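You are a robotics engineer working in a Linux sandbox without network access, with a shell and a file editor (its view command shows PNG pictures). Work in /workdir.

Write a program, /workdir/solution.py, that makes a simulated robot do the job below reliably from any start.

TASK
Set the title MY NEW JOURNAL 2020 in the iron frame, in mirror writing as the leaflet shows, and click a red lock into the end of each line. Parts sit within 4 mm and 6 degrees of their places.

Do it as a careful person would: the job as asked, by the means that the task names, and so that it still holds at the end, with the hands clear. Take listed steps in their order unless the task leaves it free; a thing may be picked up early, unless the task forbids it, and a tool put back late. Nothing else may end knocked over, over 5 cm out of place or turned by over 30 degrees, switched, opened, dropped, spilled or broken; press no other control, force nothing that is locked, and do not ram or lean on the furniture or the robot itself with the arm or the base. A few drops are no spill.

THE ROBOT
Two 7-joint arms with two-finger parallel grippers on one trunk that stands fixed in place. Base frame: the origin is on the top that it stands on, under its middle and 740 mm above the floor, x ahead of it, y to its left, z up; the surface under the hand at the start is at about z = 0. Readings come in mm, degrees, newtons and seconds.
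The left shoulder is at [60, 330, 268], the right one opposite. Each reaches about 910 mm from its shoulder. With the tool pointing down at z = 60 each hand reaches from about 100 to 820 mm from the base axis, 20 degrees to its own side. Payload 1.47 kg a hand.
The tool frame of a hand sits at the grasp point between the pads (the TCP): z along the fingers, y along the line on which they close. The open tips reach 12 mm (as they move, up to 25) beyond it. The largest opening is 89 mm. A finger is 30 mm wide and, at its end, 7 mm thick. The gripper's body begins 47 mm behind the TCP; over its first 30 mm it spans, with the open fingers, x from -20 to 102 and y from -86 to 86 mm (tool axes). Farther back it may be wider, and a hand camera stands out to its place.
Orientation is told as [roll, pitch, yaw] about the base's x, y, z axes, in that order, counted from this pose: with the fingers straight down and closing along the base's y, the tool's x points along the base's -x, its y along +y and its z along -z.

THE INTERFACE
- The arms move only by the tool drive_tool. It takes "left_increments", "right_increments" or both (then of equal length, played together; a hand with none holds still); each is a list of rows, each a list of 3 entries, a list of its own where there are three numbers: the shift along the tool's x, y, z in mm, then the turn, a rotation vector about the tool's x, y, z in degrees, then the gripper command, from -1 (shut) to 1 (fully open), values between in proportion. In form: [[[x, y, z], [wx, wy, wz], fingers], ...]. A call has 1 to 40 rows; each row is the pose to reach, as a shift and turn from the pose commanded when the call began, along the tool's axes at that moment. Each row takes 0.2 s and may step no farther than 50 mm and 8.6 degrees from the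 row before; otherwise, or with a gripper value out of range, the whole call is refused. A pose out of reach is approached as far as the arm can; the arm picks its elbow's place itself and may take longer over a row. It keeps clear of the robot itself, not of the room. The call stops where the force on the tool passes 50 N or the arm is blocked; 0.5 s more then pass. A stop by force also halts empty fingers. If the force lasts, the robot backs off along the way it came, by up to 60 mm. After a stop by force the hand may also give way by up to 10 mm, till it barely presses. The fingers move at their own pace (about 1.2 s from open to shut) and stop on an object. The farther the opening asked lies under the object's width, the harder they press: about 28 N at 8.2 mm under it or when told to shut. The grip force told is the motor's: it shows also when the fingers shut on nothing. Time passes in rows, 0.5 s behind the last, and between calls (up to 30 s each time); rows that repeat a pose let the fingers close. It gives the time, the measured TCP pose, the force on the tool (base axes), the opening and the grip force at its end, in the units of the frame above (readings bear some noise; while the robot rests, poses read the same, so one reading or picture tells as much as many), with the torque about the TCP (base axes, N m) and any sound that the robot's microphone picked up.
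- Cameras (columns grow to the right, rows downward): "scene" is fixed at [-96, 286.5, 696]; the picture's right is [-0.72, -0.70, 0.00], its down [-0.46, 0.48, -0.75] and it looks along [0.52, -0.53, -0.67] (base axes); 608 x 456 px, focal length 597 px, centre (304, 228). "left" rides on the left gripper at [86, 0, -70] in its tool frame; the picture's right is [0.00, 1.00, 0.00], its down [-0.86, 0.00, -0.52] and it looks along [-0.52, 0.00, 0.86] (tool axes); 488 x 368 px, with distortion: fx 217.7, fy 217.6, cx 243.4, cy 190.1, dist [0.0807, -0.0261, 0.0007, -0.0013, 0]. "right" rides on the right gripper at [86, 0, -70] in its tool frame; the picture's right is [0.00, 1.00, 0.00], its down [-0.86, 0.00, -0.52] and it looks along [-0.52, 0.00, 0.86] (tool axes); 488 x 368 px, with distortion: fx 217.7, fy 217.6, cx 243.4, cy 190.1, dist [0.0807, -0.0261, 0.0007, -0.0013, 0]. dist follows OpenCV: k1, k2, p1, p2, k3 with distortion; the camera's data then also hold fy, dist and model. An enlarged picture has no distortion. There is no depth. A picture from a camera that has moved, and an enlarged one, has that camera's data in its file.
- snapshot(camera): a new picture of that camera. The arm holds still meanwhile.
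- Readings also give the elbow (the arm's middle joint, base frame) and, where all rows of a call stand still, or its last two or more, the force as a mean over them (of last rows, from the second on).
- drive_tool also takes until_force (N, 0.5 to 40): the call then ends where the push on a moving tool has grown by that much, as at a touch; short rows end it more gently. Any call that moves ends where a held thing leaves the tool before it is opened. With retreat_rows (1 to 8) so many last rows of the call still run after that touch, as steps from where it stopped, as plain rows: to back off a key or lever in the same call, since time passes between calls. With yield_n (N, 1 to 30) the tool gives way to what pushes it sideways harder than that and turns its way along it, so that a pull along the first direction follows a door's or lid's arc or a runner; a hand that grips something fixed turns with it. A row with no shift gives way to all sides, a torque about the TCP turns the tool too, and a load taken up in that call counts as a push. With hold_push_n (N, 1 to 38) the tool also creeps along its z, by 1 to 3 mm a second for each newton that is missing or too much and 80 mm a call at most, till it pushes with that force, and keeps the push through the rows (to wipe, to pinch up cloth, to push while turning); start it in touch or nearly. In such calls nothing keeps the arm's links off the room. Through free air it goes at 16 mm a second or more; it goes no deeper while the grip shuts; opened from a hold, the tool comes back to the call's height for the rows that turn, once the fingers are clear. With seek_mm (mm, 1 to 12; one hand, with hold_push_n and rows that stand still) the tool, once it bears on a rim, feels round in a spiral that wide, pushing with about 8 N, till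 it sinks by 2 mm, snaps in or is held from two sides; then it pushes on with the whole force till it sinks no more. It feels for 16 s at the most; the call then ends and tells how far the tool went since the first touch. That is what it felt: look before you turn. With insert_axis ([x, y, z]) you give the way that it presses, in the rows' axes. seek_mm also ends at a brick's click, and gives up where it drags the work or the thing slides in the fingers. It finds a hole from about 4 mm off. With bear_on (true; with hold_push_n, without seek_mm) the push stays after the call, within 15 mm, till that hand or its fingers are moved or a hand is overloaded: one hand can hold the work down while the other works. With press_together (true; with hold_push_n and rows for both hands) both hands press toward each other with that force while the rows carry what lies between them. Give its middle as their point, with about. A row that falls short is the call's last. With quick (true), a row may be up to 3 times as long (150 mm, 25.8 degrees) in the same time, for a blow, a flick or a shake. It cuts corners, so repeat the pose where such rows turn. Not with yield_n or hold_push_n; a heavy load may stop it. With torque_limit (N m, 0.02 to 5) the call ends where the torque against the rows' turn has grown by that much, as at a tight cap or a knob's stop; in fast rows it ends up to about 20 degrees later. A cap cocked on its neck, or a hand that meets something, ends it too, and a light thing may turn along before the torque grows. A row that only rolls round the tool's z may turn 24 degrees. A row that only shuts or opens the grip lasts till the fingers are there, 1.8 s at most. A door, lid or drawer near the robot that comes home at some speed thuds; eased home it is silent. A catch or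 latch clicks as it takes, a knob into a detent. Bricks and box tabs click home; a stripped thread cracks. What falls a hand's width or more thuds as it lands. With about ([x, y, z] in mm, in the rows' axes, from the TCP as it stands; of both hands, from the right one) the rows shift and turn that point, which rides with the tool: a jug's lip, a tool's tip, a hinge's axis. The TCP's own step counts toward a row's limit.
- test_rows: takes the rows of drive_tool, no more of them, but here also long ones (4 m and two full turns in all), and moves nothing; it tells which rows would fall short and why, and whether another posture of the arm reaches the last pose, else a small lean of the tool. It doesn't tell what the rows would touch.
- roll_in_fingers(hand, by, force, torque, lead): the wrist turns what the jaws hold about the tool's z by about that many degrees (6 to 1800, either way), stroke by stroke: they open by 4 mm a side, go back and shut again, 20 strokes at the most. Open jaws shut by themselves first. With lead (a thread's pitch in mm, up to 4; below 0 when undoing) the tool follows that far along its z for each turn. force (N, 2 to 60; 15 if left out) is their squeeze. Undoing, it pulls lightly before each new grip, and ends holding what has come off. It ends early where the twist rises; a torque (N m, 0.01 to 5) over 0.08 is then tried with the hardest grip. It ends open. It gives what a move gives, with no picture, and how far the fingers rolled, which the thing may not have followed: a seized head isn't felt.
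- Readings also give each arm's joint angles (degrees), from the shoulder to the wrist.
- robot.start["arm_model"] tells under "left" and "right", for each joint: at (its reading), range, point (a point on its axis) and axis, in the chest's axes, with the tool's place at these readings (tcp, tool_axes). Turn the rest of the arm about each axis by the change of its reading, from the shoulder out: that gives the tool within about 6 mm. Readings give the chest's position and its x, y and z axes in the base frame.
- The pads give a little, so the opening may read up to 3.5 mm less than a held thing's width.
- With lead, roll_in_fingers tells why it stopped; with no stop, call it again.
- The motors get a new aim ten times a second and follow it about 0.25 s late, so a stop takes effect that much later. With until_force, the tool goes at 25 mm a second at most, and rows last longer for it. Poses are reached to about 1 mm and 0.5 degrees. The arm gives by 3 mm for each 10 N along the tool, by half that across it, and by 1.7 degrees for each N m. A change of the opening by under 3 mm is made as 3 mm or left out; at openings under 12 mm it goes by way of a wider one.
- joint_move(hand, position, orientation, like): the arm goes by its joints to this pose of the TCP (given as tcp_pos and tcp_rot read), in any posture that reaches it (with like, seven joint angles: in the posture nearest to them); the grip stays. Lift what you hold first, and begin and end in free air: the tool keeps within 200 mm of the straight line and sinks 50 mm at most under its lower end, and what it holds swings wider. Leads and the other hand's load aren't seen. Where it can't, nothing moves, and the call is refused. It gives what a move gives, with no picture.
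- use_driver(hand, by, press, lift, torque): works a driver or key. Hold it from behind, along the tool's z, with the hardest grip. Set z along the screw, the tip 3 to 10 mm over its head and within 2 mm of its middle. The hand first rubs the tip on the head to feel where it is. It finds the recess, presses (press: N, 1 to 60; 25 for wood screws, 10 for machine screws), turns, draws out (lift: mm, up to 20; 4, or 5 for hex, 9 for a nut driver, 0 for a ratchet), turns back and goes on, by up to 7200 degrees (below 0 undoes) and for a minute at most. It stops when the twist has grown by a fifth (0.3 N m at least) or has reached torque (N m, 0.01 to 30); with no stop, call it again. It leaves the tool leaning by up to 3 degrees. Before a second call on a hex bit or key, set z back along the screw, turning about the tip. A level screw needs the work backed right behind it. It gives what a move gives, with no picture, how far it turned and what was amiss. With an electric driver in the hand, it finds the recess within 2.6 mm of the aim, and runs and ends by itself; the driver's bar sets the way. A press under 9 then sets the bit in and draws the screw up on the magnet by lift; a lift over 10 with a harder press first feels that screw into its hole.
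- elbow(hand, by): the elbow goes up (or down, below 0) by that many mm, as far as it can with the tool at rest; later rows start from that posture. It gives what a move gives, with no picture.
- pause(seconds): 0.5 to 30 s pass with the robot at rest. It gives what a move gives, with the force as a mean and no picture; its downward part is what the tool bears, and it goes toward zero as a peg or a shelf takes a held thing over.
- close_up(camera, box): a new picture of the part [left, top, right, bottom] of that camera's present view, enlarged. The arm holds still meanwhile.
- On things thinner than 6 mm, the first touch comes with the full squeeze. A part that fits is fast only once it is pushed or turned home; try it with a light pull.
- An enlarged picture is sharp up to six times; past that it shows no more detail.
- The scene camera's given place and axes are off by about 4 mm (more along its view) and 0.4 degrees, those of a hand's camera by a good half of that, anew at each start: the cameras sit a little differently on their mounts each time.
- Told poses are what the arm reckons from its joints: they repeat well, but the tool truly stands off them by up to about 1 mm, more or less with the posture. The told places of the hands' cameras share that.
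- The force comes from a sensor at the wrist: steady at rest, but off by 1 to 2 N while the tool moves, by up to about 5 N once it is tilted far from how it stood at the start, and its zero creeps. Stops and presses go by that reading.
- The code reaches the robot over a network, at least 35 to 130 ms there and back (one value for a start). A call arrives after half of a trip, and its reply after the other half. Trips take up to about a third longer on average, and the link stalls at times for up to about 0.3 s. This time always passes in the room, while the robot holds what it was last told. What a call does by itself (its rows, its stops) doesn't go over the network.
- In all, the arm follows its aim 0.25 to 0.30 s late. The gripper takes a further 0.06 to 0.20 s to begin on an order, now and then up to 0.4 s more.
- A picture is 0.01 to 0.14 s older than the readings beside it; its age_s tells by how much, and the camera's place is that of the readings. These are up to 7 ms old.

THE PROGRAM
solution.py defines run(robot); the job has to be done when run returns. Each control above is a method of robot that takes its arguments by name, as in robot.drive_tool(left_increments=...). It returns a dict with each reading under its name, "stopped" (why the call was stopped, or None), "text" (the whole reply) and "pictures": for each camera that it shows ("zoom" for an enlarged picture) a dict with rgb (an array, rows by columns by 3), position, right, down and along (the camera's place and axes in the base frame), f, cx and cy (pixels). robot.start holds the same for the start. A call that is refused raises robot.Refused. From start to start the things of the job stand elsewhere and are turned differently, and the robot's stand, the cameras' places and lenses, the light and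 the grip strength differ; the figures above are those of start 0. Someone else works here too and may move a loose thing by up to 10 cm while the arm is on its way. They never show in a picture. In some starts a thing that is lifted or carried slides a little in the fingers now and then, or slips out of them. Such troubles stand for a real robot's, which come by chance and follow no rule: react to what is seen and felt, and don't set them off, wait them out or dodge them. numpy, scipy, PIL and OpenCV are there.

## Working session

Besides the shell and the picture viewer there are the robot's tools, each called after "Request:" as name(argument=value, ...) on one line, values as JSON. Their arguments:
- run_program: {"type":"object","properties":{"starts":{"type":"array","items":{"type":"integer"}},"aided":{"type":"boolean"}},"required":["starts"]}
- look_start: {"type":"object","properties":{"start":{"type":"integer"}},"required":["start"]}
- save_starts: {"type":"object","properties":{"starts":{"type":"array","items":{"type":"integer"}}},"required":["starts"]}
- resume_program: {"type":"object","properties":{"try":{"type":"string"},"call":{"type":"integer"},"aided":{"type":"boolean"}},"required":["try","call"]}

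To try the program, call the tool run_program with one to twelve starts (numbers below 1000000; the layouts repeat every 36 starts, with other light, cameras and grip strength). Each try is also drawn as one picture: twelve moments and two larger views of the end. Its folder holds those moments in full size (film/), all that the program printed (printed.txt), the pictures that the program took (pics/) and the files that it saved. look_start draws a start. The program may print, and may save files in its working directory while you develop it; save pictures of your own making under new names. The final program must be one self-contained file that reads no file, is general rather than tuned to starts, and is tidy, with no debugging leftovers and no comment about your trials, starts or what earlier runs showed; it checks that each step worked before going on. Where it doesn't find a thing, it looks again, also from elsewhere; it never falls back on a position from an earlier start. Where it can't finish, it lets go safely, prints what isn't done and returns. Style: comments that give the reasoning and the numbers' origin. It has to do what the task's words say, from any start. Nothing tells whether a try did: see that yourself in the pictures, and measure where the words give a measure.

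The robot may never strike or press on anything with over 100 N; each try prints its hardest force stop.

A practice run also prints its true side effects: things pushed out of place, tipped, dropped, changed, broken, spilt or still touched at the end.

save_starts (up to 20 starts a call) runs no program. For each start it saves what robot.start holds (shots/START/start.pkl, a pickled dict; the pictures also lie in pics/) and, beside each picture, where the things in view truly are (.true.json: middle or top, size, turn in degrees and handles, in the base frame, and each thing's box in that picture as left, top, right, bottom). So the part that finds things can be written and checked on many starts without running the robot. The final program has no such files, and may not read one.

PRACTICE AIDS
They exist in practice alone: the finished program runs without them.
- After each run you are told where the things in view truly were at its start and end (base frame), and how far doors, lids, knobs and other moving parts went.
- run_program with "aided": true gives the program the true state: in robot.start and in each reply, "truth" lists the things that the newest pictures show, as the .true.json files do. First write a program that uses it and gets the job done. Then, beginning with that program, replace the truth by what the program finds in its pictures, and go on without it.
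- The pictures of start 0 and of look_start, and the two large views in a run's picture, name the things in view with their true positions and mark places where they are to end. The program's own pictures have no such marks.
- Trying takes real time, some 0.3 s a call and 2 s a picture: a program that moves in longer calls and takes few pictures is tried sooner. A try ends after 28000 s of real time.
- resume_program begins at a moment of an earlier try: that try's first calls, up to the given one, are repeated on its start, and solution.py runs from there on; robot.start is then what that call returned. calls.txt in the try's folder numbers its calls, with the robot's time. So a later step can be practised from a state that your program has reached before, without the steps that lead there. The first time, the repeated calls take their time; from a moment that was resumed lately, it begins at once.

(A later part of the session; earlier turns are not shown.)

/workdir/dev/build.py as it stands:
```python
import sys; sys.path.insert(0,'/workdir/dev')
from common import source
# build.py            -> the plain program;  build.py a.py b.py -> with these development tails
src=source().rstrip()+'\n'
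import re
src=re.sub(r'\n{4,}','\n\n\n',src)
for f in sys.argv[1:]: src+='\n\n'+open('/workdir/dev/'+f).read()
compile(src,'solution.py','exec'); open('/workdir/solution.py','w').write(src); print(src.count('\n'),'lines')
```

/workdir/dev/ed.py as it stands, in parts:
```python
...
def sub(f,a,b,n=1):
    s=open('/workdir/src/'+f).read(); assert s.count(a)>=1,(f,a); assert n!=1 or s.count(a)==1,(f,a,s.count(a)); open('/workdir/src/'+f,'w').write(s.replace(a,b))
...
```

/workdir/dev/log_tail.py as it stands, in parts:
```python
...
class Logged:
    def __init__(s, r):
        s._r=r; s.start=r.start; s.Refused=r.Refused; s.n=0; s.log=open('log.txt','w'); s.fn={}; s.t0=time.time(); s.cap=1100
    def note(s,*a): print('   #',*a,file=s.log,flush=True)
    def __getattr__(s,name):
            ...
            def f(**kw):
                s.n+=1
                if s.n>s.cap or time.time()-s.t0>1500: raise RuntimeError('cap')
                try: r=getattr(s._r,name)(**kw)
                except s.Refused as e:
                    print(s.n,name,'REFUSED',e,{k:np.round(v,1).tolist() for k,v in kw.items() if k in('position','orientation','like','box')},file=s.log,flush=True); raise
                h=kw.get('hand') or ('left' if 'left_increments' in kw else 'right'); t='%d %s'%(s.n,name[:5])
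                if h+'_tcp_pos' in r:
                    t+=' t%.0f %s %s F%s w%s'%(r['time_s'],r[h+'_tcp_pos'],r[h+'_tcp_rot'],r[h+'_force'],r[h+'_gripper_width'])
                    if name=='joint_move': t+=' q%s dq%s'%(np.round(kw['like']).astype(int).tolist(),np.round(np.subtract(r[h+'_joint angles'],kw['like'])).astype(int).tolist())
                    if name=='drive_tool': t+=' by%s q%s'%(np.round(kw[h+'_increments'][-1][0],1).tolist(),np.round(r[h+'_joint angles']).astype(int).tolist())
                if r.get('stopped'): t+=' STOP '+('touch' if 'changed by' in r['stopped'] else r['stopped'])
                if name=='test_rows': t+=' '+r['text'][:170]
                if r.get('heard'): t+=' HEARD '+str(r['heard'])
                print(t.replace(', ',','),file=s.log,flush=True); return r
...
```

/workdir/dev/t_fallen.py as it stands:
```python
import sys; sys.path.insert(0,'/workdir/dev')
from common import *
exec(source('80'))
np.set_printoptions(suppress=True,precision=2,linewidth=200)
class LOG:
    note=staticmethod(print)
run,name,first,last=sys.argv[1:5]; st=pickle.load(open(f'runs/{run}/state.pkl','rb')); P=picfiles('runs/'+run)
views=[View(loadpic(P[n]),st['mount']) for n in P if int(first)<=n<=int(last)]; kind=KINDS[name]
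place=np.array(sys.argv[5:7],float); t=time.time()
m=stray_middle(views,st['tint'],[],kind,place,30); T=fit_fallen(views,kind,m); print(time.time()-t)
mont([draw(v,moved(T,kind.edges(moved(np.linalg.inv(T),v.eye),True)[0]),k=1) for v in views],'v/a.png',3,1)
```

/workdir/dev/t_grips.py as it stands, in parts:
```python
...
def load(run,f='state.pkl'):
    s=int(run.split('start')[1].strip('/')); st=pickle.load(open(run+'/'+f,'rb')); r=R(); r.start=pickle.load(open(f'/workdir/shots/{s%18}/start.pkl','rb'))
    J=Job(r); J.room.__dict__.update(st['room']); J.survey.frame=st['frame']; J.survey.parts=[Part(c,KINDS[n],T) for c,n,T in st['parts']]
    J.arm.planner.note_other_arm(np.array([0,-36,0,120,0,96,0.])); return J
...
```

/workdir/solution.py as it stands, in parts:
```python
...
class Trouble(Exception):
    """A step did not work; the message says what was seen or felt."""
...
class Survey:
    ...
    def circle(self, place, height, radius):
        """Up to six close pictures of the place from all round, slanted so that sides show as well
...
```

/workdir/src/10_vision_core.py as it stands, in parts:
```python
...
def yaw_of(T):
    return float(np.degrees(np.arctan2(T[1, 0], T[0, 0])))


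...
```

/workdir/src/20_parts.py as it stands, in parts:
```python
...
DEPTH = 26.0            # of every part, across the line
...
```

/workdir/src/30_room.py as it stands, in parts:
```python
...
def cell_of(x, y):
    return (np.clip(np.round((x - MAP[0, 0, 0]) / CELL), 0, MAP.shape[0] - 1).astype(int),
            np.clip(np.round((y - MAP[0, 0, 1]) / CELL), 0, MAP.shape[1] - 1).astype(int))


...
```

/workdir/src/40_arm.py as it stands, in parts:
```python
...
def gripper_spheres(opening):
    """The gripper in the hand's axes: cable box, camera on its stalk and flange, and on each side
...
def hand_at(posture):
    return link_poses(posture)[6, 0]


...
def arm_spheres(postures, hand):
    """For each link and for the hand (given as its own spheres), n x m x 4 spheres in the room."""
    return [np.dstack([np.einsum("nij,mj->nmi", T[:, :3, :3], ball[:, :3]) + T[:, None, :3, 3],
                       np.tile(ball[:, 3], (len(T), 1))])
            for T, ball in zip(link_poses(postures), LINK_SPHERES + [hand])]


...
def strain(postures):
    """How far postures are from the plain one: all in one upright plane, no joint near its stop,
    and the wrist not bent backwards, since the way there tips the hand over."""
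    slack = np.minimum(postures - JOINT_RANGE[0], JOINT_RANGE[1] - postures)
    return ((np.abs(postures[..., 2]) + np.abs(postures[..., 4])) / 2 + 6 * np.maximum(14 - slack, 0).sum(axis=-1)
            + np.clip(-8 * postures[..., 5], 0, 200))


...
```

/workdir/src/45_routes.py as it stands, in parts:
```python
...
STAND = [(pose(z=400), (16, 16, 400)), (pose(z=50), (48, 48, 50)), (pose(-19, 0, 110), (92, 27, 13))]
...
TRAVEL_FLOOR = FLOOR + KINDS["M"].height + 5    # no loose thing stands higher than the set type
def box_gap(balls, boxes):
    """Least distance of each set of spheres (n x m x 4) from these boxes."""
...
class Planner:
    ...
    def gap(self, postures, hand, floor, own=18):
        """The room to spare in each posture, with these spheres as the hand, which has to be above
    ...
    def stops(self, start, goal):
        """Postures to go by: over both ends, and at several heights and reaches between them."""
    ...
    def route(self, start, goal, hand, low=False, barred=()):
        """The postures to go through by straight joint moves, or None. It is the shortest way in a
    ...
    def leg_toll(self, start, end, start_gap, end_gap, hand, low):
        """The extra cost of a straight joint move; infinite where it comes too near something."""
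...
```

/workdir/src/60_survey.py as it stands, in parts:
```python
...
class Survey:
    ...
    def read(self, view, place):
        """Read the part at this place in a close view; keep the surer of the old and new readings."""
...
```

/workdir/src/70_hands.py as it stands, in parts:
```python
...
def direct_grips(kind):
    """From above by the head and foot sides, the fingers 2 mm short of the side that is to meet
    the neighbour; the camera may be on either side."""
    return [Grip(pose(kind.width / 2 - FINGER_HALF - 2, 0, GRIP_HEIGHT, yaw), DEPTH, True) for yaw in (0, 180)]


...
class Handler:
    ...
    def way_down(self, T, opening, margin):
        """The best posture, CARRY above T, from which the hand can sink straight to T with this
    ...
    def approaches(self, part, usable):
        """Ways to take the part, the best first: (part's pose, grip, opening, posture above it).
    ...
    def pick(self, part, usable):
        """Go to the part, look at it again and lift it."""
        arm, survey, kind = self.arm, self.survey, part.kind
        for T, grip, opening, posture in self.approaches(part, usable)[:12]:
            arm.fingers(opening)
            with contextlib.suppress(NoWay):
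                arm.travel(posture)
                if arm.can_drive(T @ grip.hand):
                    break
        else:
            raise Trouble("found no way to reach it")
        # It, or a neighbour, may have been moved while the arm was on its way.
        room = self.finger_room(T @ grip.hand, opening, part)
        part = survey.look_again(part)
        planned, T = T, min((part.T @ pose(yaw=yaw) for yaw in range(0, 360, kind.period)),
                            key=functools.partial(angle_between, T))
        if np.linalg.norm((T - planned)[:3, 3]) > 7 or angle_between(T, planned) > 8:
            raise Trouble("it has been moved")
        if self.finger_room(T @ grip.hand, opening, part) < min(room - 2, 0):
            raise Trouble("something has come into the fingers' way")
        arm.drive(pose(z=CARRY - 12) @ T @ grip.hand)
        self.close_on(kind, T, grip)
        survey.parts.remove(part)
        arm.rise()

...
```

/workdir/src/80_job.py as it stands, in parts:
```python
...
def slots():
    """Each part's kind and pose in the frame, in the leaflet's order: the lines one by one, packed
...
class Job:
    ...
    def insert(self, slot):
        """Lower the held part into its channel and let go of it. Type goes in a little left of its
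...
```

```bash
cd /workdir; cat > dev/t_14.py <<'E'
import sys; sys.path.insert(0,'/workdir/dev')
from t_grips import *
run,name='019_start14','U'
J=load('runs/'+run,'end.pkl'); H=J.handler; S=J.survey; P=J.arm.planner
print('wall',J.room.wall,'back',J.room.back,'foot',J.room.foot[cell_of(0,np.arange(-600,0,30))[1]], 'frame',S.frame[:2,3],yaw_of(S.frame))
kind,slot=[s for s in slots() if s[0].name==name][0]
def usable(grip): return H.way_down(S.frame@slot@grip.hand,DEPTH+6,5) is not None
home=H.way_down(S.frame@slot@direct_grips(kind)[0].hand,32,5) or H.way_down(S.frame@slot@direct_grips(kind)[1].hand,32,5); J.arm.reading['right_joint angles']=home[1]
print(home)
S.parts=[p for p in S.parts if p.sure or min(np.linalg.norm(p.place-o.place) for o in S.parts if o.sure)>30]
for p in [p for p in S.parts if p.sure and p.kind is kind]:
    W=H.approaches(p,usable)
    for T,g,op,q in W[:18]:
        t=time.time()
        r=P.route(home[1],q,gripper_spheres(round(op))); lean=np.degrees(np.arccos(g.hand[2,2]))
        links=arm_spheres(q,gripper_spheres(round(op)))
        print('   ','D' if g.direct else 'F%.0f'%lean,'op+%.0f'%(op-g.size),q,'s%.0f'%strain(q),[int((J.room.gap(l[0,:,:3])-l[0,:,3]).min()) for l in links],r and len(r),'%.1fs'%(time.time()-t))
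E
python3 dev/t_14.py; grep -n "blocked" runs/023_start38/log.txt | head -5
```

```text
wall -477.5 back 675.0 foot [ inf  inf  inf  inf  inf 678. 678. 675. 675. 480. 478. 478. 478. 478. 480. 480. 478. 478. 478. 478.] frame [ 324. -120.] -89.92879950643338
(np.float64(25.05338028724853), array([ 35., -14.,  -0., 157.,  -0.,  36., -55.]))
    F12 op+13 [  22.   13.  -30.  130.   26.   45. -122.] s28 [102, 120, 121, 51, 24, 37, 3] None 1.8s
    F12 op+7 [  22.   13.  -30.  130.   26.   45. -122.] s28 [102, 120, 121, 51, 24, 37, 3] None 1.8s
    F12 op+13 [ 22.  13. -30. 130.  26.  45.  58.] s28 [102, 120, 121, 51, 24, 37, 0] None 1.7s
    F0 op+13 [  27.   10.  -30.  133.    8.   39. -104.] s19 [102, 120, 121, 61, 46, 65, 4] None 1.8s
    F12 op+7 [  22.   13.  -30.  130.   26.   45. -122.] s28 [102, 120, 121, 51, 26, 40, 1] None 2.2s
    F12 op+7 [ 22.  13. -30. 130.  26.  45.  58.] s28 [102, 120, 121, 51, 26, 40, 1] None 1.6s
    F0 op+13 [ 27.  10. -30. 133.   8.  39.  76.] s19 [102, 120, 121, 61, 46, 65, 4] None 1.6s
    F12 op+7 [ 22.  13. -30. 130.  26.  45.  58.] s28 [102, 120, 121, 51, 24, 37, 0] None 1.5s
    F0 op+7 [  27.   10.  -30.  133.    8.   39. -104.] s19 [102, 120, 121, 61, 46, 65, 4] 2 0.1s
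    F12 op+13 [  22.   13.  -30.  130.   26.   45. -122.] s28 [102, 120, 121, 51, 26, 40, -1] None 1.9s
    F0 op+7 [ 27.  10. -30. 133.   8.  39.  76.] s19 [102, 120, 121, 61, 46, 65, 4] 2 0.1s
    F12 op+13 [ 22.  13. -30. 130.  26.  45.  58.] s28 [102, 120, 121, 51, 26, 40, -1] None 1.7s
    F0 op+13 [ -4.   9.  -0. 134.   0.  37.  96.] s0 [101, 110, 110, 34, 36, 62, 12] 2 0.1s
    F0 op+7 [ -4.   9.  -0. 134.   0.  37.  96.] s0 [101, 110, 110, 34, 36, 62, 12] 2 0.1s
    F12 op+13 [  26.   11.  -33.  133.   28.   41. -110.] s31 [102, 121, 121, 53, 31, 40, 6] None 2.2s
    F12 op+13 [ 26.  11. -33. 133.  28.  41.  70.] s31 [102, 121, 121, 53, 31, 40, 4] None 2.0s
    F12 op+7 [  26.   11.  -33.  133.   28.   41. -110.] s31 [102, 121, 121, 53, 31, 40, 6] None 2.1s
    F12 op+7 [ 26.  11. -33. 133.  28.  41.  70.] s31 [102, 121, 121, 53, 31, 40, 4] None 1.8s
152:133 joint t180 [230.8,-100.9,80.7] [-7.1,1.6,-158.5] F[0.1,0.0,-0.5] w26.1 q[17,-23,1,165,33,55,-63] dq[32,-1,1,4,-21,-25,82] STOP stopped (right hand): the arm was blocked (forearm on something outside); the commanded pose is now the measured one
```

```bash
cd /workdir; python3 dev/t_fallen.py 023_start41 O 377 393 467 -390
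```

```text
stray 0.47 [ 479. -396.   11.]
box 0.74 150
fallen [(1.32, 0.6), (1.31, 0.59), (1.3, 0.59), (1.3, 0.59), (0.59, 0.55)] [ 479. -396.   11.] [ 475.5 -389.6   10.8] [1.   0.   0.01]
5.642575979232788
```

```bash
cd /workdir; cat > dev/t_14b.py <<'E'
exec(open('/workdir/dev/t_14.py').read().split('for p in [p')[0])
p=[p for p in S.parts if p.sure and p.kind is kind][0]
W=H.approaches(p,usable)
T,g,op,q=W[0]; hand=gripper_spheres(round(op)); print(hand_at(q).round(2).tolist())
st=P.stops(home[1],q)
for s in st:
    ps=np.linspace(s,q,12)
    print(s,hand_at(s)[:3,3],P.gap(ps,hand,TRAVEL_FLOOR), P.leg_toll(s,q,P.gap(s,hand,0)[0],P.gap(q,hand,0)[0],hand,False), P.leg_toll(home[1],s,20,P.gap(s,hand,0)[0],hand,False))
E
python3 dev/t_14b.py
```

```text
wall -477.5 back 675.0 foot [ inf  inf  inf  inf  inf 678. 678. 675. 675. 480. 478. 478. 478. 478. 480. 480. 478. 478. 478. 478.] frame [ 324. -120.] -89.92879950643338
(np.float64(25.05338028724853), array([ 35., -14.,  -0., 157.,  -0.,  36., -55.]))
[[0.08, 1.0, 0.02, 505.06], [-0.97, 0.08, -0.21, -357.65], [-0.21, 0.0, 0.98, 77.46], [0.0, 0.0, 0.0, 1.0]]
[ 35. -21.  -0. 154.  -0.  47. -55.] [ 324. -143.  138.] [ -5.   0.   5.   9.  13.  17.  20.  23.  17.   1. -12.   4.] inf 0.0
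[ 35. -29.  -0. 142.  -0.  67. -55.] [ 324. -143.  238.] [-29. -21. -14.  -7.  -0.   6.  11.  17.  21.   6.  -9.   4.] inf 0.0
[ 30. -28.  -4. 159.  -3.  49. -63.] [ 327. -203.  138.] [-26. -20. -13.  -7.  -2.   4.   9.  14.  19.   6.  -5.   4.] inf 0.0
[ 29. -36.  -3. 147.  -2.  69. -63.] [ 327. -203.  238.] [-44. -36. -28. -20. -13.  -5.   2.   8.  15.  10.  -5.   4.] 0.0 0.0
[  23.    6.  -31.  128.   19.   51. -116.] [ 505. -358.  127.] [5. 6. 6. 4. 3. 1. 1. 1. 1. 1. 1. 4.] inf 0.0
[  21.   -3.  -29.  120.   11.   66. -108.] [ 505. -358.  227.] [-7. -5. -2.  0.  2.  5.  7.  3. -1. -2. -2.  4.] inf inf
[  18.   -6.  -25.  141.   13.   48. -110.] [ 448. -339.  127.] [-6. -4. -1.  1.  4.  6.  9.  9.  4. -1.  1.  4.] 0.0 0.0
[  20.  -15.  -26.  132.    6.   64. -102.] [ 448. -339.  227.] [-24. -20. -15. -11.  -7.  -2.   2.   7.  11.   2.  -4.   4.] 0.0 0.0
[ 28.  -7.  -4. 150.   7.  39. -72.] [ 374. -172.   89.] [25. 26. 27. 28. 28. 29. 19.  8. -1. -9. -8.  4.] inf 0
[ 31. -12.  -6. 148.   5.  46. -70.] [ 374. -172.  126.] [10. 13. 15. 18. 20. 22. 24. 14.  4. -7. -9.  4.] inf 0.0
[ 28. -22.  -4. 137.   4.  67. -68.] [ 374. -172.  236.] [-10.  -6.  -2.   3.   7.  11.  15.  19.  14.  -1. -10.   4.] inf 0.0
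[ 27. -19.  -0. 162.  -0.  37. -72.] [ 328. -195.   89.] [ 2.  5.  8. 11. 14. 16. 19. 22. 14. -1. -7.  4.] inf 0
[ 27. -34.  -0. 147.  -0.  68. -72.] [ 328. -195.  236.] [-33. -27. -20. -14.  -8.  -2.   4.  10.  16.  10.  -5.   4.] 0.0 0.0
[  0. -35.   0. 131.   0.  84. -72.] [ 360. -330.  330.] [14.  8.  4.  1. -1. -2. -2.  1.  5. 10. -2.  4.] inf inf
[ 25.  -1. -12. 143.  13.  41. -88.] [ 424. -218.   86.] [ 27.  28.  28.  23.  14.   8.   1.  -5.  -9. -13.  -8.   4.] inf 0
[ 36.  -6. -23. 142.   9.  47. -84.] [ 424. -218.  123.] [10. 14. 17. 20. 22. 19. 10.  4. -5. -9. -8.  4.] inf 0.0
[ 26. -15. -13. 131.   6.  67. -80.] [ 424. -218.  233.] [-5. -2.  2.  6.  9. 13. 16. 17.  6. -5. -8.  4.] inf 0.0
[ 17. -18.   0. 162.   0.  36. -89.] [ 347. -242.   86.] [ 6.  6.  8.  9. 11. 13. 16. 18. 12. -1. -5.  4.] inf 0
[ 17. -34.   0. 147.   0.  67. -89.] [ 347. -242.  233.] [-18. -16. -13. -10.  -6.  -2.   3.   8.  13.  10.  -3.   4.] inf inf
[  0. -35.   0. 131.  -0.  84. -89.] [ 360. -330.  330.] [14.  8.  4.  1. -1. -2. -2.  1.  5. 10. -2.  4.] inf inf
[  32.    6.  -29.  136.   20.   43. -106.] [ 469. -281.   83.] [  6.   4.  -1.  -3.  -5.  -9. -12. -11.  -8.  -8.  -4.   4.] inf 0
[  57.    1.  -55.  135.   16.   49. -102.] [ 469. -281.  120.] [22. 21. 17. 12.  8.  4. -1. -5. -5. -8. -4.  4.] inf 0.0
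[ 24.  -9. -21. 125.   8.  66. -94.] [ 469. -281.  230.] [-2.  2.  5.  8. 11. 14. 14.  6. -1. -5. -8.  4.] inf inf
[   7.  -18.    0.  162.   -0.   36. -105.] [ 358. -294.   83.] [10.  9.  8.  8.  9. 10. 12. 15. 12.  6. -4.  4.] inf inf
[   7.  -34.    0.  147.   -0.   67. -105.] [ 358. -294.  230.] [ 1. -2. -3. -4. -3. -1.  2.  6. 10. 10. -2.  4.] inf inf
[   0.  -35.    0.  131.   -0.   84. -105.] [ 360. -330.  330.] [14.  8.  4.  1. -1. -2. -2.  1.  5. 10. -2.  4.] inf inf
```

```bash
cd /workdir; sed -n 140,162p runs/023_start38/log.txt | cut -c1-260; grep -l "arm was blocked" runs/*/log.txt; grep -h "arm was blocked" runs/01[5-9]*/log.txt runs/02*/log.txt | cut -c1-220
```

```text
   # PART #
123 drive t164 [372.1,-177.5,70.2] [0.0,-0.1,90.2] F[0.2,0.3,0.0] w38.9 by[-0.0,0.0,-0.0] q[24,-6,2,154,0,32,115]
124 joint t166 [145.6,-68.0,80.7] [0.1,0.0,143.0] F[0.4,0.1,-0.3] w38.9 q[72,-23,0,167,0,36,109] dq[-2,0,3,0,2,0,-2]
125 test_ every row is in reach
126 pause t167 [146.1,-67.8,80.7] [0.2,-0.2,142.8] F[0.5,0.2,-0.3] w38.9
127 close
   # refit 0.9
128 drive t168 [146.1,-68.2,67.6] [0.3,-0.2,142.8] F[0.3,0.2,0.0] w38.9 by[-0.0,-0.7,12.0] q[69,-20,3,167,2,33,107]
129 drive t172 [146.5,-67.7,36.5] [0.2,-0.2,142.8] F[0.2,0.2,0.0] w38.9 by[-0.0,-0.0,32.0] q[69,-12,4,168,2,24,107]
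130 drive t174 [146.5,-67.6,36.5] [0.2,-0.2,142.8] F[0.4,0.2,0.1] w26.1 by[0.0,0.0,-0.0] q[69,-12,4,168,2,24,107]
131 drive t175 [146.8,-67.5,80.7] [0.2,-0.2,142.8] F[0.3,0.3,-0.5] w26.1 by[0.0,0.0,-44.0] q[68,-22,4,166,3,36,107]
132 joint t177 [214.5,-73.1,85.3] [0.1,-0.2,-171.1] F[0.2,0.1,-0.7] w26.1 q[59,-18,0,162,0,36,50] dq[-2,0,2,0,1,0,-1]
133 joint t180 [230.8,-100.9,80.7] [-7.1,1.6,-158.5] F[0.1,0.0,-0.5] w26.1 q[17,-23,1,165,33,55,-63] dq[32,-1,1,4,-21,-25,82] STOP stopped (right hand): the arm was blocked (forearm on something outside); the commanded pose is now the measured one
134 drive t180 [230.8,-100.9,82.5] [-7.1,1.6,-158.5] F[0.1,0.2,-0.5] w26.1 by[0.0,-0.2,-1.6] q[50,-24,2,169,12,31,20]
135 joint t182 [208.9,-5.8,80.7] [-0.1,0.0,-158.6] F[0.4,0.2,-0.6] w26.1 q[65,-6,0,151,0,35,44] dq[-3,0,3,0,1,0,0]
136 test_ every row is in reach
137 drive t187 [209.2,-6.7,39.1] [-0.1,0.0,-158.6] F[0.2,0.2,-0.6] w26.1 by[-0.0,-0.0,41.0] q[62,1,4,153,0,26,44]
138 drive t189 [209.2,-6.4,36.7] [-0.1,0.0,-158.6] F[0.3,0.1,0.2] w26.1 by[-0.0,-0.0,5.0] q[62,2,4,152,0,25,44] STOP touch
139 drive t190 [209.2,-6.4,36.6] [-0.1,0.0,-158.6] F[0.1,0.3,-0.3] w36.0 by[-0.0,-0.0,-0.0] q[62,2,4,152,0,25,44]
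140 drive t192 [208.8,-6.7,70.2] [-0.2,0.1,-158.6] F[0.2,0.3,-0.4] w36.0 by[-0.0,-0.0,-33.3] q[61,-4,4,152,1,32,43]
141 joint t194 [326.3,-118.0,170.6] [0.0,-0.1,-89.7] F[0.1,0.4,-0.5] w36.0 q[39,-21,0,148,0,53,-52] dq[0,0,0,0,0,0,0]
142 pause t196 [326.0,-117.8,170.2] [-0.1,-0.2,-89.8] F[0.2,0.2,-0.5] w36.0
143 close
runs/019_start3/log.txt
runs/022_start37/log.txt
runs/023_start38/log.txt
371 drive t564 [376.4,-467.5,55.8] [-0.4,0.0,-122.1] F[-0.3,-0.4,-0.2] w26.0 by[0.0,0.0,-44.0] q[-133,10,106,153,-19,31,-68] STOP stopped in row 3 (right hand): the arm was blocked (forearm on something outside); the com
   # TROUBLE A stopped in row 3 (right hand): the arm was blocked (forearm on something outside); the commanded pose is now the measured one
372 drive t565 [377.3,-459.9,59.7] [-0.3,-0.8,-120.5] F[-0.2,-0.5,-0.2] w26.0 by[-0.0,-0.2,-24.8] q[-134,12,110,154,-22,33,-65] STOP stopped in row 2 (right hand): the arm was blocked (forearm on something outside); the 
   # TROUBLE A stopped in row 2 (right hand): the arm was blocked (forearm on something outside); the commanded pose is now the measured one
373 drive t566 [376.8,-455.7,61.5] [-0.5,-1.3,-119.9] F[-0.3,-0.4,0.1] w26.0 by[-0.3,-0.1,-20.9] q[-135,12,111,154,-23,34,-64] STOP stopped in row 2 (right hand): the arm was blocked (forearm on something outside); the c
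   # TROUBLE A stopped in row 2 (right hand): the arm was blocked (forearm on something outside); the commanded pose is now the measured one
374 drive t567 [376.9,-449.2,64.7] [-0.6,-2.1,-118.5] F[-0.3,-0.4,-0.1] w26.0 by[-0.4,-0.2,-19.2] q[-136,13,113,154,-25,35,-62] STOP stopped in row 2 (right hand): the arm was blocked (forearm on something outside); the 
   # TROUBLE A stopped in row 2 (right hand): the arm was blocked (forearm on something outside); the commanded pose is now the measured one
375 drive t568 [377.0,-442.7,68.5] [-0.6,-2.8,-117.2] F[-0.1,-0.5,-0.2] w26.0 by[-0.6,-0.2,-16.1] q[-136,14,115,154,-27,37,-61] STOP stopped in row 2 (right hand): the arm was blocked (forearm on something outside); the 
   # TROUBLE A stopped in row 2 (right hand): the arm was blocked (forearm on something outside); the commanded pose is now the measured one
376 drive t569 [377.2,-436.5,72.0] [-0.6,-3.4,-115.8] F[0.0,-0.2,-0.2] w26.0 by[-0.6,-0.1,-12.3] q[-137,16,117,154,-29,38,-60] STOP stopped in row 1 (right hand): the arm was blocked (forearm on something outside); the c
   # TROUBLE A stopped in row 1 (right hand): the arm was blocked (forearm on something outside); the commanded pose is now the measured one
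377 drive t571 [375.5,-429.5,75.5] [-1.0,-4.1,-114.6] F[0.0,-0.5,0.0] w26.0 by[-0.5,-0.1,-8.8] q[-142,15,124,154,-26,39,-61] STOP stopped in row 1 (right hand): the arm was blocked (forearm on something outside); the com
   # TROUBLE A stopped in row 1 (right hand): the arm was blocked (forearm on something outside); the commanded pose is now the measured one
576 joint t922 [-236.1,91.6,711.0] [77.0,-19.5,-25.3] F[-0.9,-5.0,2.7] w88.7 q[16,-65,13,75,-15,76,-102] dq[-9,1,32,-12,47,-1,22] STOP stopped (right hand): the arm was blocked (arm near the robot's body); the commanded 
   # TROUBLE * stopped (right hand): the arm was blocked (arm near the robot's body); the commanded pose is now the measured one
892 joint t1448 [106.0,-126.4,458.3] [-8.9,5.8,-73.7] F[0.8,-0.1,0.2] w88.7 q[155,-96,-22,121,-43,147,35] dq[-14,36,-4,-8,25,-34,-24] STOP stopped (right hand): the arm was blocked (upper arm on something outside); the c
   # TROUBLE * stopped (right hand): the arm was blocked (upper arm on something outside); the commanded pose is now the measured one
133 joint t180 [230.8,-100.9,80.7] [-7.1,1.6,-158.5] F[0.1,0.0,-0.5] w26.1 q[17,-23,1,165,33,55,-63] dq[32,-1,1,4,-21,-25,82] STOP stopped (right hand): the arm was blocked (forearm on something outside); the commanded p
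```

```bash
cd /workdir; cat > dev/t_38.py <<'E'
import sys; sys.path.insert(0,'/workdir/dev')
from t_grips import *
J=load('runs/023_start38','end.pkl'); P=J.arm.planner
print('wall',J.room.wall,'back',J.room.back,'foot',J.room.foot[cell_of(0,np.arange(-600,0,30))[1]])
for q in list(np.linspace([57,-18,2,162,1,36,49],[17,-23,1,165,33,55,-63],6))+[np.array([49,-24,2,169,12,30,19.])]:
    links=arm_spheres(q,gripper_spheres(26))
    g=[(J.room.gap(l[0,:,:3])-l[0,:,3]) for l in links]
    print(q,[int(x.min()) for x in g],links[3][0,g[3].argmin()],hand_at(q)[:3,3], box_gap(np.hstack(links),STAND))
E
python3 dev/t_38.py; ls runs/023_start38 runs/023_start38/film; sed -n 130,136p runs/023_start38/calls.txt | cut -c1-250
```

```text
wall -477.5 back 677.5 foot [ inf  inf  inf  inf  inf 680. 680. 678. 675. 480. 480. 480. 480. 480. 480. 480. 480. 480. 480. 480.]
[ 57. -18.   2. 162.   1.  36.  49.] [105, 82, 58, 42, 168, 293, 212] [  96. -399.  564.   46.] [215. -74.  84.] [110.]
[ 49. -19.   2. 163.   7.  40.  27.] [104, 83, 60, 34, 160, 268, 189] [  83. -407.  563.   46.] [ 230. -105.   82.] [134.]
[ 41. -20.   2. 163.  14.  44.   4.] [103, 86, 65, 27, 151, 242, 178] [  68. -414.  562.   46.] [ 238. -132.   81.] [150.]
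[ 33. -21.   1. 164.  20.  47. -18.] [102, 89, 71, 24, 142, 214, 176] [  52. -417.  561.   46.] [ 242. -153.   82.] [167.]
[ 25. -22.   1. 164.  27.  51. -41.] [102, 93, 79, 24, 134, 185, 182] [  35. -417.  560.   46.] [ 245. -169.   86.] [184.]
[ 17. -23.   1. 165.  33.  55. -63.] [101, 98, 88, 26, 113, 157, 195] [  18. -415.  559.   46.] [ 249. -179.   93.] [188.]
[ 49. -24.   2. 169.  12.  30.  19.] [104, 77, 48, 15, 140, 244, 197] [  66. -426.  558.   46.] [ 234. -102.   82.] [133.]
runs/023_start38:
calls.txt
end.pkl
film
film.png
log.txt
pics
printed.txt
solution.py
state.pkl

runs/023_start38/film:
00_0s.png
01_17s.png
02_37s.png
03_49s.png
04_62s.png
05_81s.png
06_94s.png
07_111s.png
08_128s.png
09_145s.png
10_174s.png
11_196s.png
130 173.5 s drive_tool
131 174.9 s drive_tool
132 177.1 s joint_move
133 179.6 s joint_move
134 180.4 s drive_tool
135 181.8 s joint_move
136 182.1 s test_rows
```

```bash
cd /workdir; cat > dev/t_all.py <<'E'
import sys,glob; sys.path.insert(0,'/workdir/dev')
from t_grips import *
seen={}
for d in sorted(glob.glob('runs/0*_start*'),reverse=True):
    s=int(d.split('start')[1])%36
    if s not in seen and os.path.exists(d+'/state.pkl') and int(d[5:8])>=15: seen[s]=d
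for s in sorted(seen)[int(sys.argv[1])::2]:
    run=seen[s]
    J=load(run); H=J.handler; S=J.survey; out=[]; t0=time.time()
    for kind,slot in slots():
        def usable(grip): return H.way_down(S.frame@slot@grip.hand,DEPTH+6,5) is not None
        home=H.way_down(S.frame@slot@direct_grips(kind)[0].hand,32,5) or H.way_down(S.frame@slot@direct_grips(kind)[1].hand,32,5)
        if not home: out.append(kind.name+':NOHOME'); continue
        J.arm.reading['right_joint angles']=home[1]
        c=[p for p in S.parts if p.sure and p.kind is kind]
        if not c: out.append(kind.name+':missing'); continue
        p=min(c,key=lambda p:np.linalg.norm(p.place-S.frame[:2,3])); t=time.time()
        W=H.approaches(p,usable)
        for i,(T,g,op,q) in enumerate(W[:12]):
            r=J.arm.planner.route(home[1],q,gripper_spheres(round(op)))
            if r: break
        else: out.append(kind.name+':NONE%s %d'%(p.place,len(W))); r=None
        if r and (i or not g.direct or len(r)>2 or strain(q)>40):
            out.append('%s:%s #%d s%.0f r%d'%(kind.name,'D' if g.direct else 'F%.0f'%np.degrees(np.arccos(g.hand[2,2])),i,strain(q),len(r)))
        S.parts.remove(p); S.placed.append((kind,slot))
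    print(run[5:],'wall',J.room.wall,'%.0fs'%(time.time()-t0),' | '.join(out),flush=True)
E
sed -i 's/^import sys; sys/import os,sys; sys/' dev/t_grips.py
(OMP_NUM_THREADS=1 python3 dev/t_all.py 0 > /tmp/a0 2>&1 &  OMP_NUM_THREADS=1 python3 dev/t_all.py 1 > /tmp/a1 2>&1; wait); cat /tmp/a0 /tmp/a1
```

```text
022_start36 wall -527.5 17s W:F12 #0 s12 r1 | O:D #0 s43 r1 | U:F24 #0 s2 r1 | N:F35 #0 s6 r1 | 2:F35 #0 s8 r1 | #:F24 #0 s46 r2
023_start38 wall -477.5 23s M:F24 #0 s3 r2 | Y:missing | *:F24 #0 s33 r2 | W:F0 #2 s14 r2 | U:F24 #0 s9 r1 | A:D #0 s69 r3 | 2:F12 #0 s15 r1 | 2:F24 #0 s15 r1 | #:F24 #0 s9 r1
019_start4 wall -730.0 19s M:F24 #0 s2 r1 | Y:F12 #0 s7 r1 | *:F24 #0 s14 r1 | O:F35 #0 s2 r1 | 0:F24 #0 s3 r1 | #:F35 #0 s4 r1
017_start6 wall -527.5 17s *:D #0 s46 r1 | N:F24 #0 s3 r1 | W:F24 #0 s3 r1 | J:D #0 s60 r1 | 2:F24 #0 s5 r1 | 2:F24 #0 s14 r1 | 0:F35 #0 s3 r1
023_start44 wall -530.0 17s M:F12 #0 s9 r1 | *:F24 #0 s3 r1 | O:F12 #0 s11 r1 | N:F24 #0 s7 r1 | 2:F35 #0 s5 r1
019_start10 wall -627.5 15s M:F12 #0 s15 r1 | Y:F24 #0 s6 r1 | N:F24 #0 s8 r1 | E:F12 #0 s1 r1 | A:F0 #0 s0 r1 | L:F24 #0 s12 r1 | 2:F24 #0 s3 r1 | 2:F12 #0 s10 r1 | #:F24 #0 s6 r1
023_start48 wall -727.5 18s Y:F12 #0 s1 r1 | W:F12 #0 s0 r1 | N:F35 #0 s4 r1 | 2:F35 #0 s1 r1 | 0:D #0 s95 r1 | #:D #0 s92 r1
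019_start14 wall -477.5 21s M:F24 #0 s3 r1 | W:F12 #0 s2 r1 | U:D #0 s60 r1 | L:F24 #0 s15 r1 | 2:F35 #0 s7 r1 | 2:F24 #0 s20 r1 | 0:F12 #0 s16 r1 | #:F24 #0 s2 r1
019_start16 wall -627.5 19s M:F12 #0 s57 r1 | E:F0 #0 s0 r1 | R:F24 #0 s5 r1 | L:F24 #0 s12 r1 | 2:F24 #0 s3 r1 | 2:F0 #0 s0 r1 | 0:F45 #0 s53 r2 | #:F24 #0 s5 r1
022_start37 wall -535.0 20s Y:F24 #0 s3 r1 | *:F24 #0 s2 r1 | O:F0 #0 s0 r1 | R:F12 #0 s14 r1 | A:F35 #0 s15 r1 | 2:F12 #0 s31 r1 | 0:F24 #0 s17 r1 | #:D #0 s72 r1
019_start3 wall -532.5 21s Y:F24 #0 s16 r1 | *:D #0 s41 r1 | J:F24 #0 s3 r1 | O:F12 #0 s19 r1 | A:D #0 s50 r1 | L:D #0 s58 r1 | 2:F45 #0 s44 r2 | 0:F35 #0 s22 r1 | #:F24 #0 s6 r1
023_start41 wall -830.0 18s M:F12 #0 s2 r1 | R:missing | L:F24 #0 s4 r1 | 2:F12 #0 s4 r1 | #:D #0 s96 r1
023_start43 wall -527.5 18s N:F45 #0 s24 r1 | O:F0 #0 s13 r1 | A:F24 #0 s6 r1 | L:F24 #0 s30 r1 | 2:F24 #0 s5 r1 | #:F12 #0 s3 r1
023_start45 wall -477.5 21s M:F0 #0 s0 r1 | *:D #0 s75 r1 | W:F35 #0 s24 r1 | J:F35 #0 s5 r2 | A:F12 #0 s45 r3 | 2:D #0 s57 r4 | 2:F12 #0 s5 r1 | 0:F35 #0 s5 r1 | #:F24 #0 s4 r1
019_start11 wall -530.0 12s Y:F35 #0 s2 r1 | W:F24 #0 s3 r1 | J:F24 #0 s1 r1 | U:F0 #0 s30 r1 | N:F0 #0 s0 r1 | L:F12 #0 s2 r1 | 2:F35 #0 s5 r1 | 0:F35 #0 s16 r1 | #:D #0 s72 r1
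019_start13 wall -480.0 19s Y:D #0 s61 r1 | *:F45 #0 s14 r2 | J:F35 #0 s5 r1 | U:F24 #0 s18 r1 | R:F12 #0 s9 r1 | A:F35 #0 s3 r1 | 0:D #0 s44 r3 | 2:F12 #0 s12 r2 | 0:D #0 s60 r1 | #:F12 #0 s15 r1
019_start15 wall -682.5 23s Y:F35 #0 s1 r1 | *:F24 #0 s6 r1 | N:F35 #0 s5 r1 | O:D #0 s47 r1 | L:F35 #0 s5 r1 | 2:F24 #0 s4 r1 | 2:D #0 s95 r1 | 0:F0 #0 s0 r1 | #:F35 #0 s3 r1
019_start17 wall -732.5 19s M:D #0 s48 r1 | N:F24 #0 s6 r1 | W:F24 #0 s6 r1 | J:F35 #0 s5 r1 | R:F24 #0 s4 r1 | N:missing | 0:F24 #0 s21 r1
```

```bash
cd /workdir; cat > /tmp/e.py <<'E'
import sys; sys.path.insert(0,'/workdir/dev')
from ed import *
sub('src/70_hands.py','''in self.approaches(part, usable)[:12]:''','''in self.approaches(part, usable)[:20]:''')
sub('src/70_hands.py','''        else:
            raise Trouble("found no way to reach it")''','''        else:
            # Table that has not been seen counts as blocked, so more views may open a way.
            list(survey.circle(part.place, 150, 110))
            raise Trouble("found no way to reach it")''')
E
cat dev/ed.py; python3 /tmp/e.py; sed -i 's/s.cap=1100/s.cap=1400/; s/>1500: raise/>2000: raise/' dev/log_tail.py; python3 dev/build.py log_tail.py; grep -n "list(survey" solution.py
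```

```text
import re
def sub(f,a,b,n=1):
    s=open('/workdir/src/'+f).read(); assert s.count(a)>=1,(f,a); assert n!=1 or s.count(a)==1,(f,a,s.count(a)); open('/workdir/src/'+f,'w').write(s.replace(a,b))
def between(f,a,b,new):
    s=open('/workdir/src/'+f).read(); i=s.index(a); j=s.index(b,i) if b else len(s); open('/workdir/src/'+f,'w').write(s[:i]+new+s[j:])
1910 lines
Traceback (most recent call last):
  File "/tmp/e.py", line 3, in <module>
    sub('src/70_hands.py','''in self.approaches(part, usable)[:12]:''','''in self.approaches(part, usable)[:20]:''')
    ~~~^^^^^^^^^^^^^^^^^^^^^^^^^^^^^^^^^^^^^^^^^^^^^^^^^^^^^^^^^^^^^^^^^^^^^^^^^^^^^^^^^^^^^^^^^^^^^^^^^^^^^^^^^^^^^
  File "/workdir/dev/ed.py", line 3, in sub
    s=open('/workdir/src/'+f).read(); assert s.count(a)>=1,(f,a); assert n!=1 or s.count(a)==1,(f,a,s.count(a)); open('/workdir/src/'+f,'w').write(s.replace(a,b))
      ~~~~^^^^^^^^^^^^^^^^^^^
FileNotFoundError: [Errno 2] No such file or directory: '/workdir/src/src/70_hands.py'
```

```bash
cd /workdir; sed -i "s#'src/#'#" /tmp/e.py; python3 /tmp/e.py; python3 dev/build.py log_tail.py; grep -n "list(survey" solution.py
```

```text
1912 lines
1519:            list(survey.circle(part.place, 150, 110))
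```

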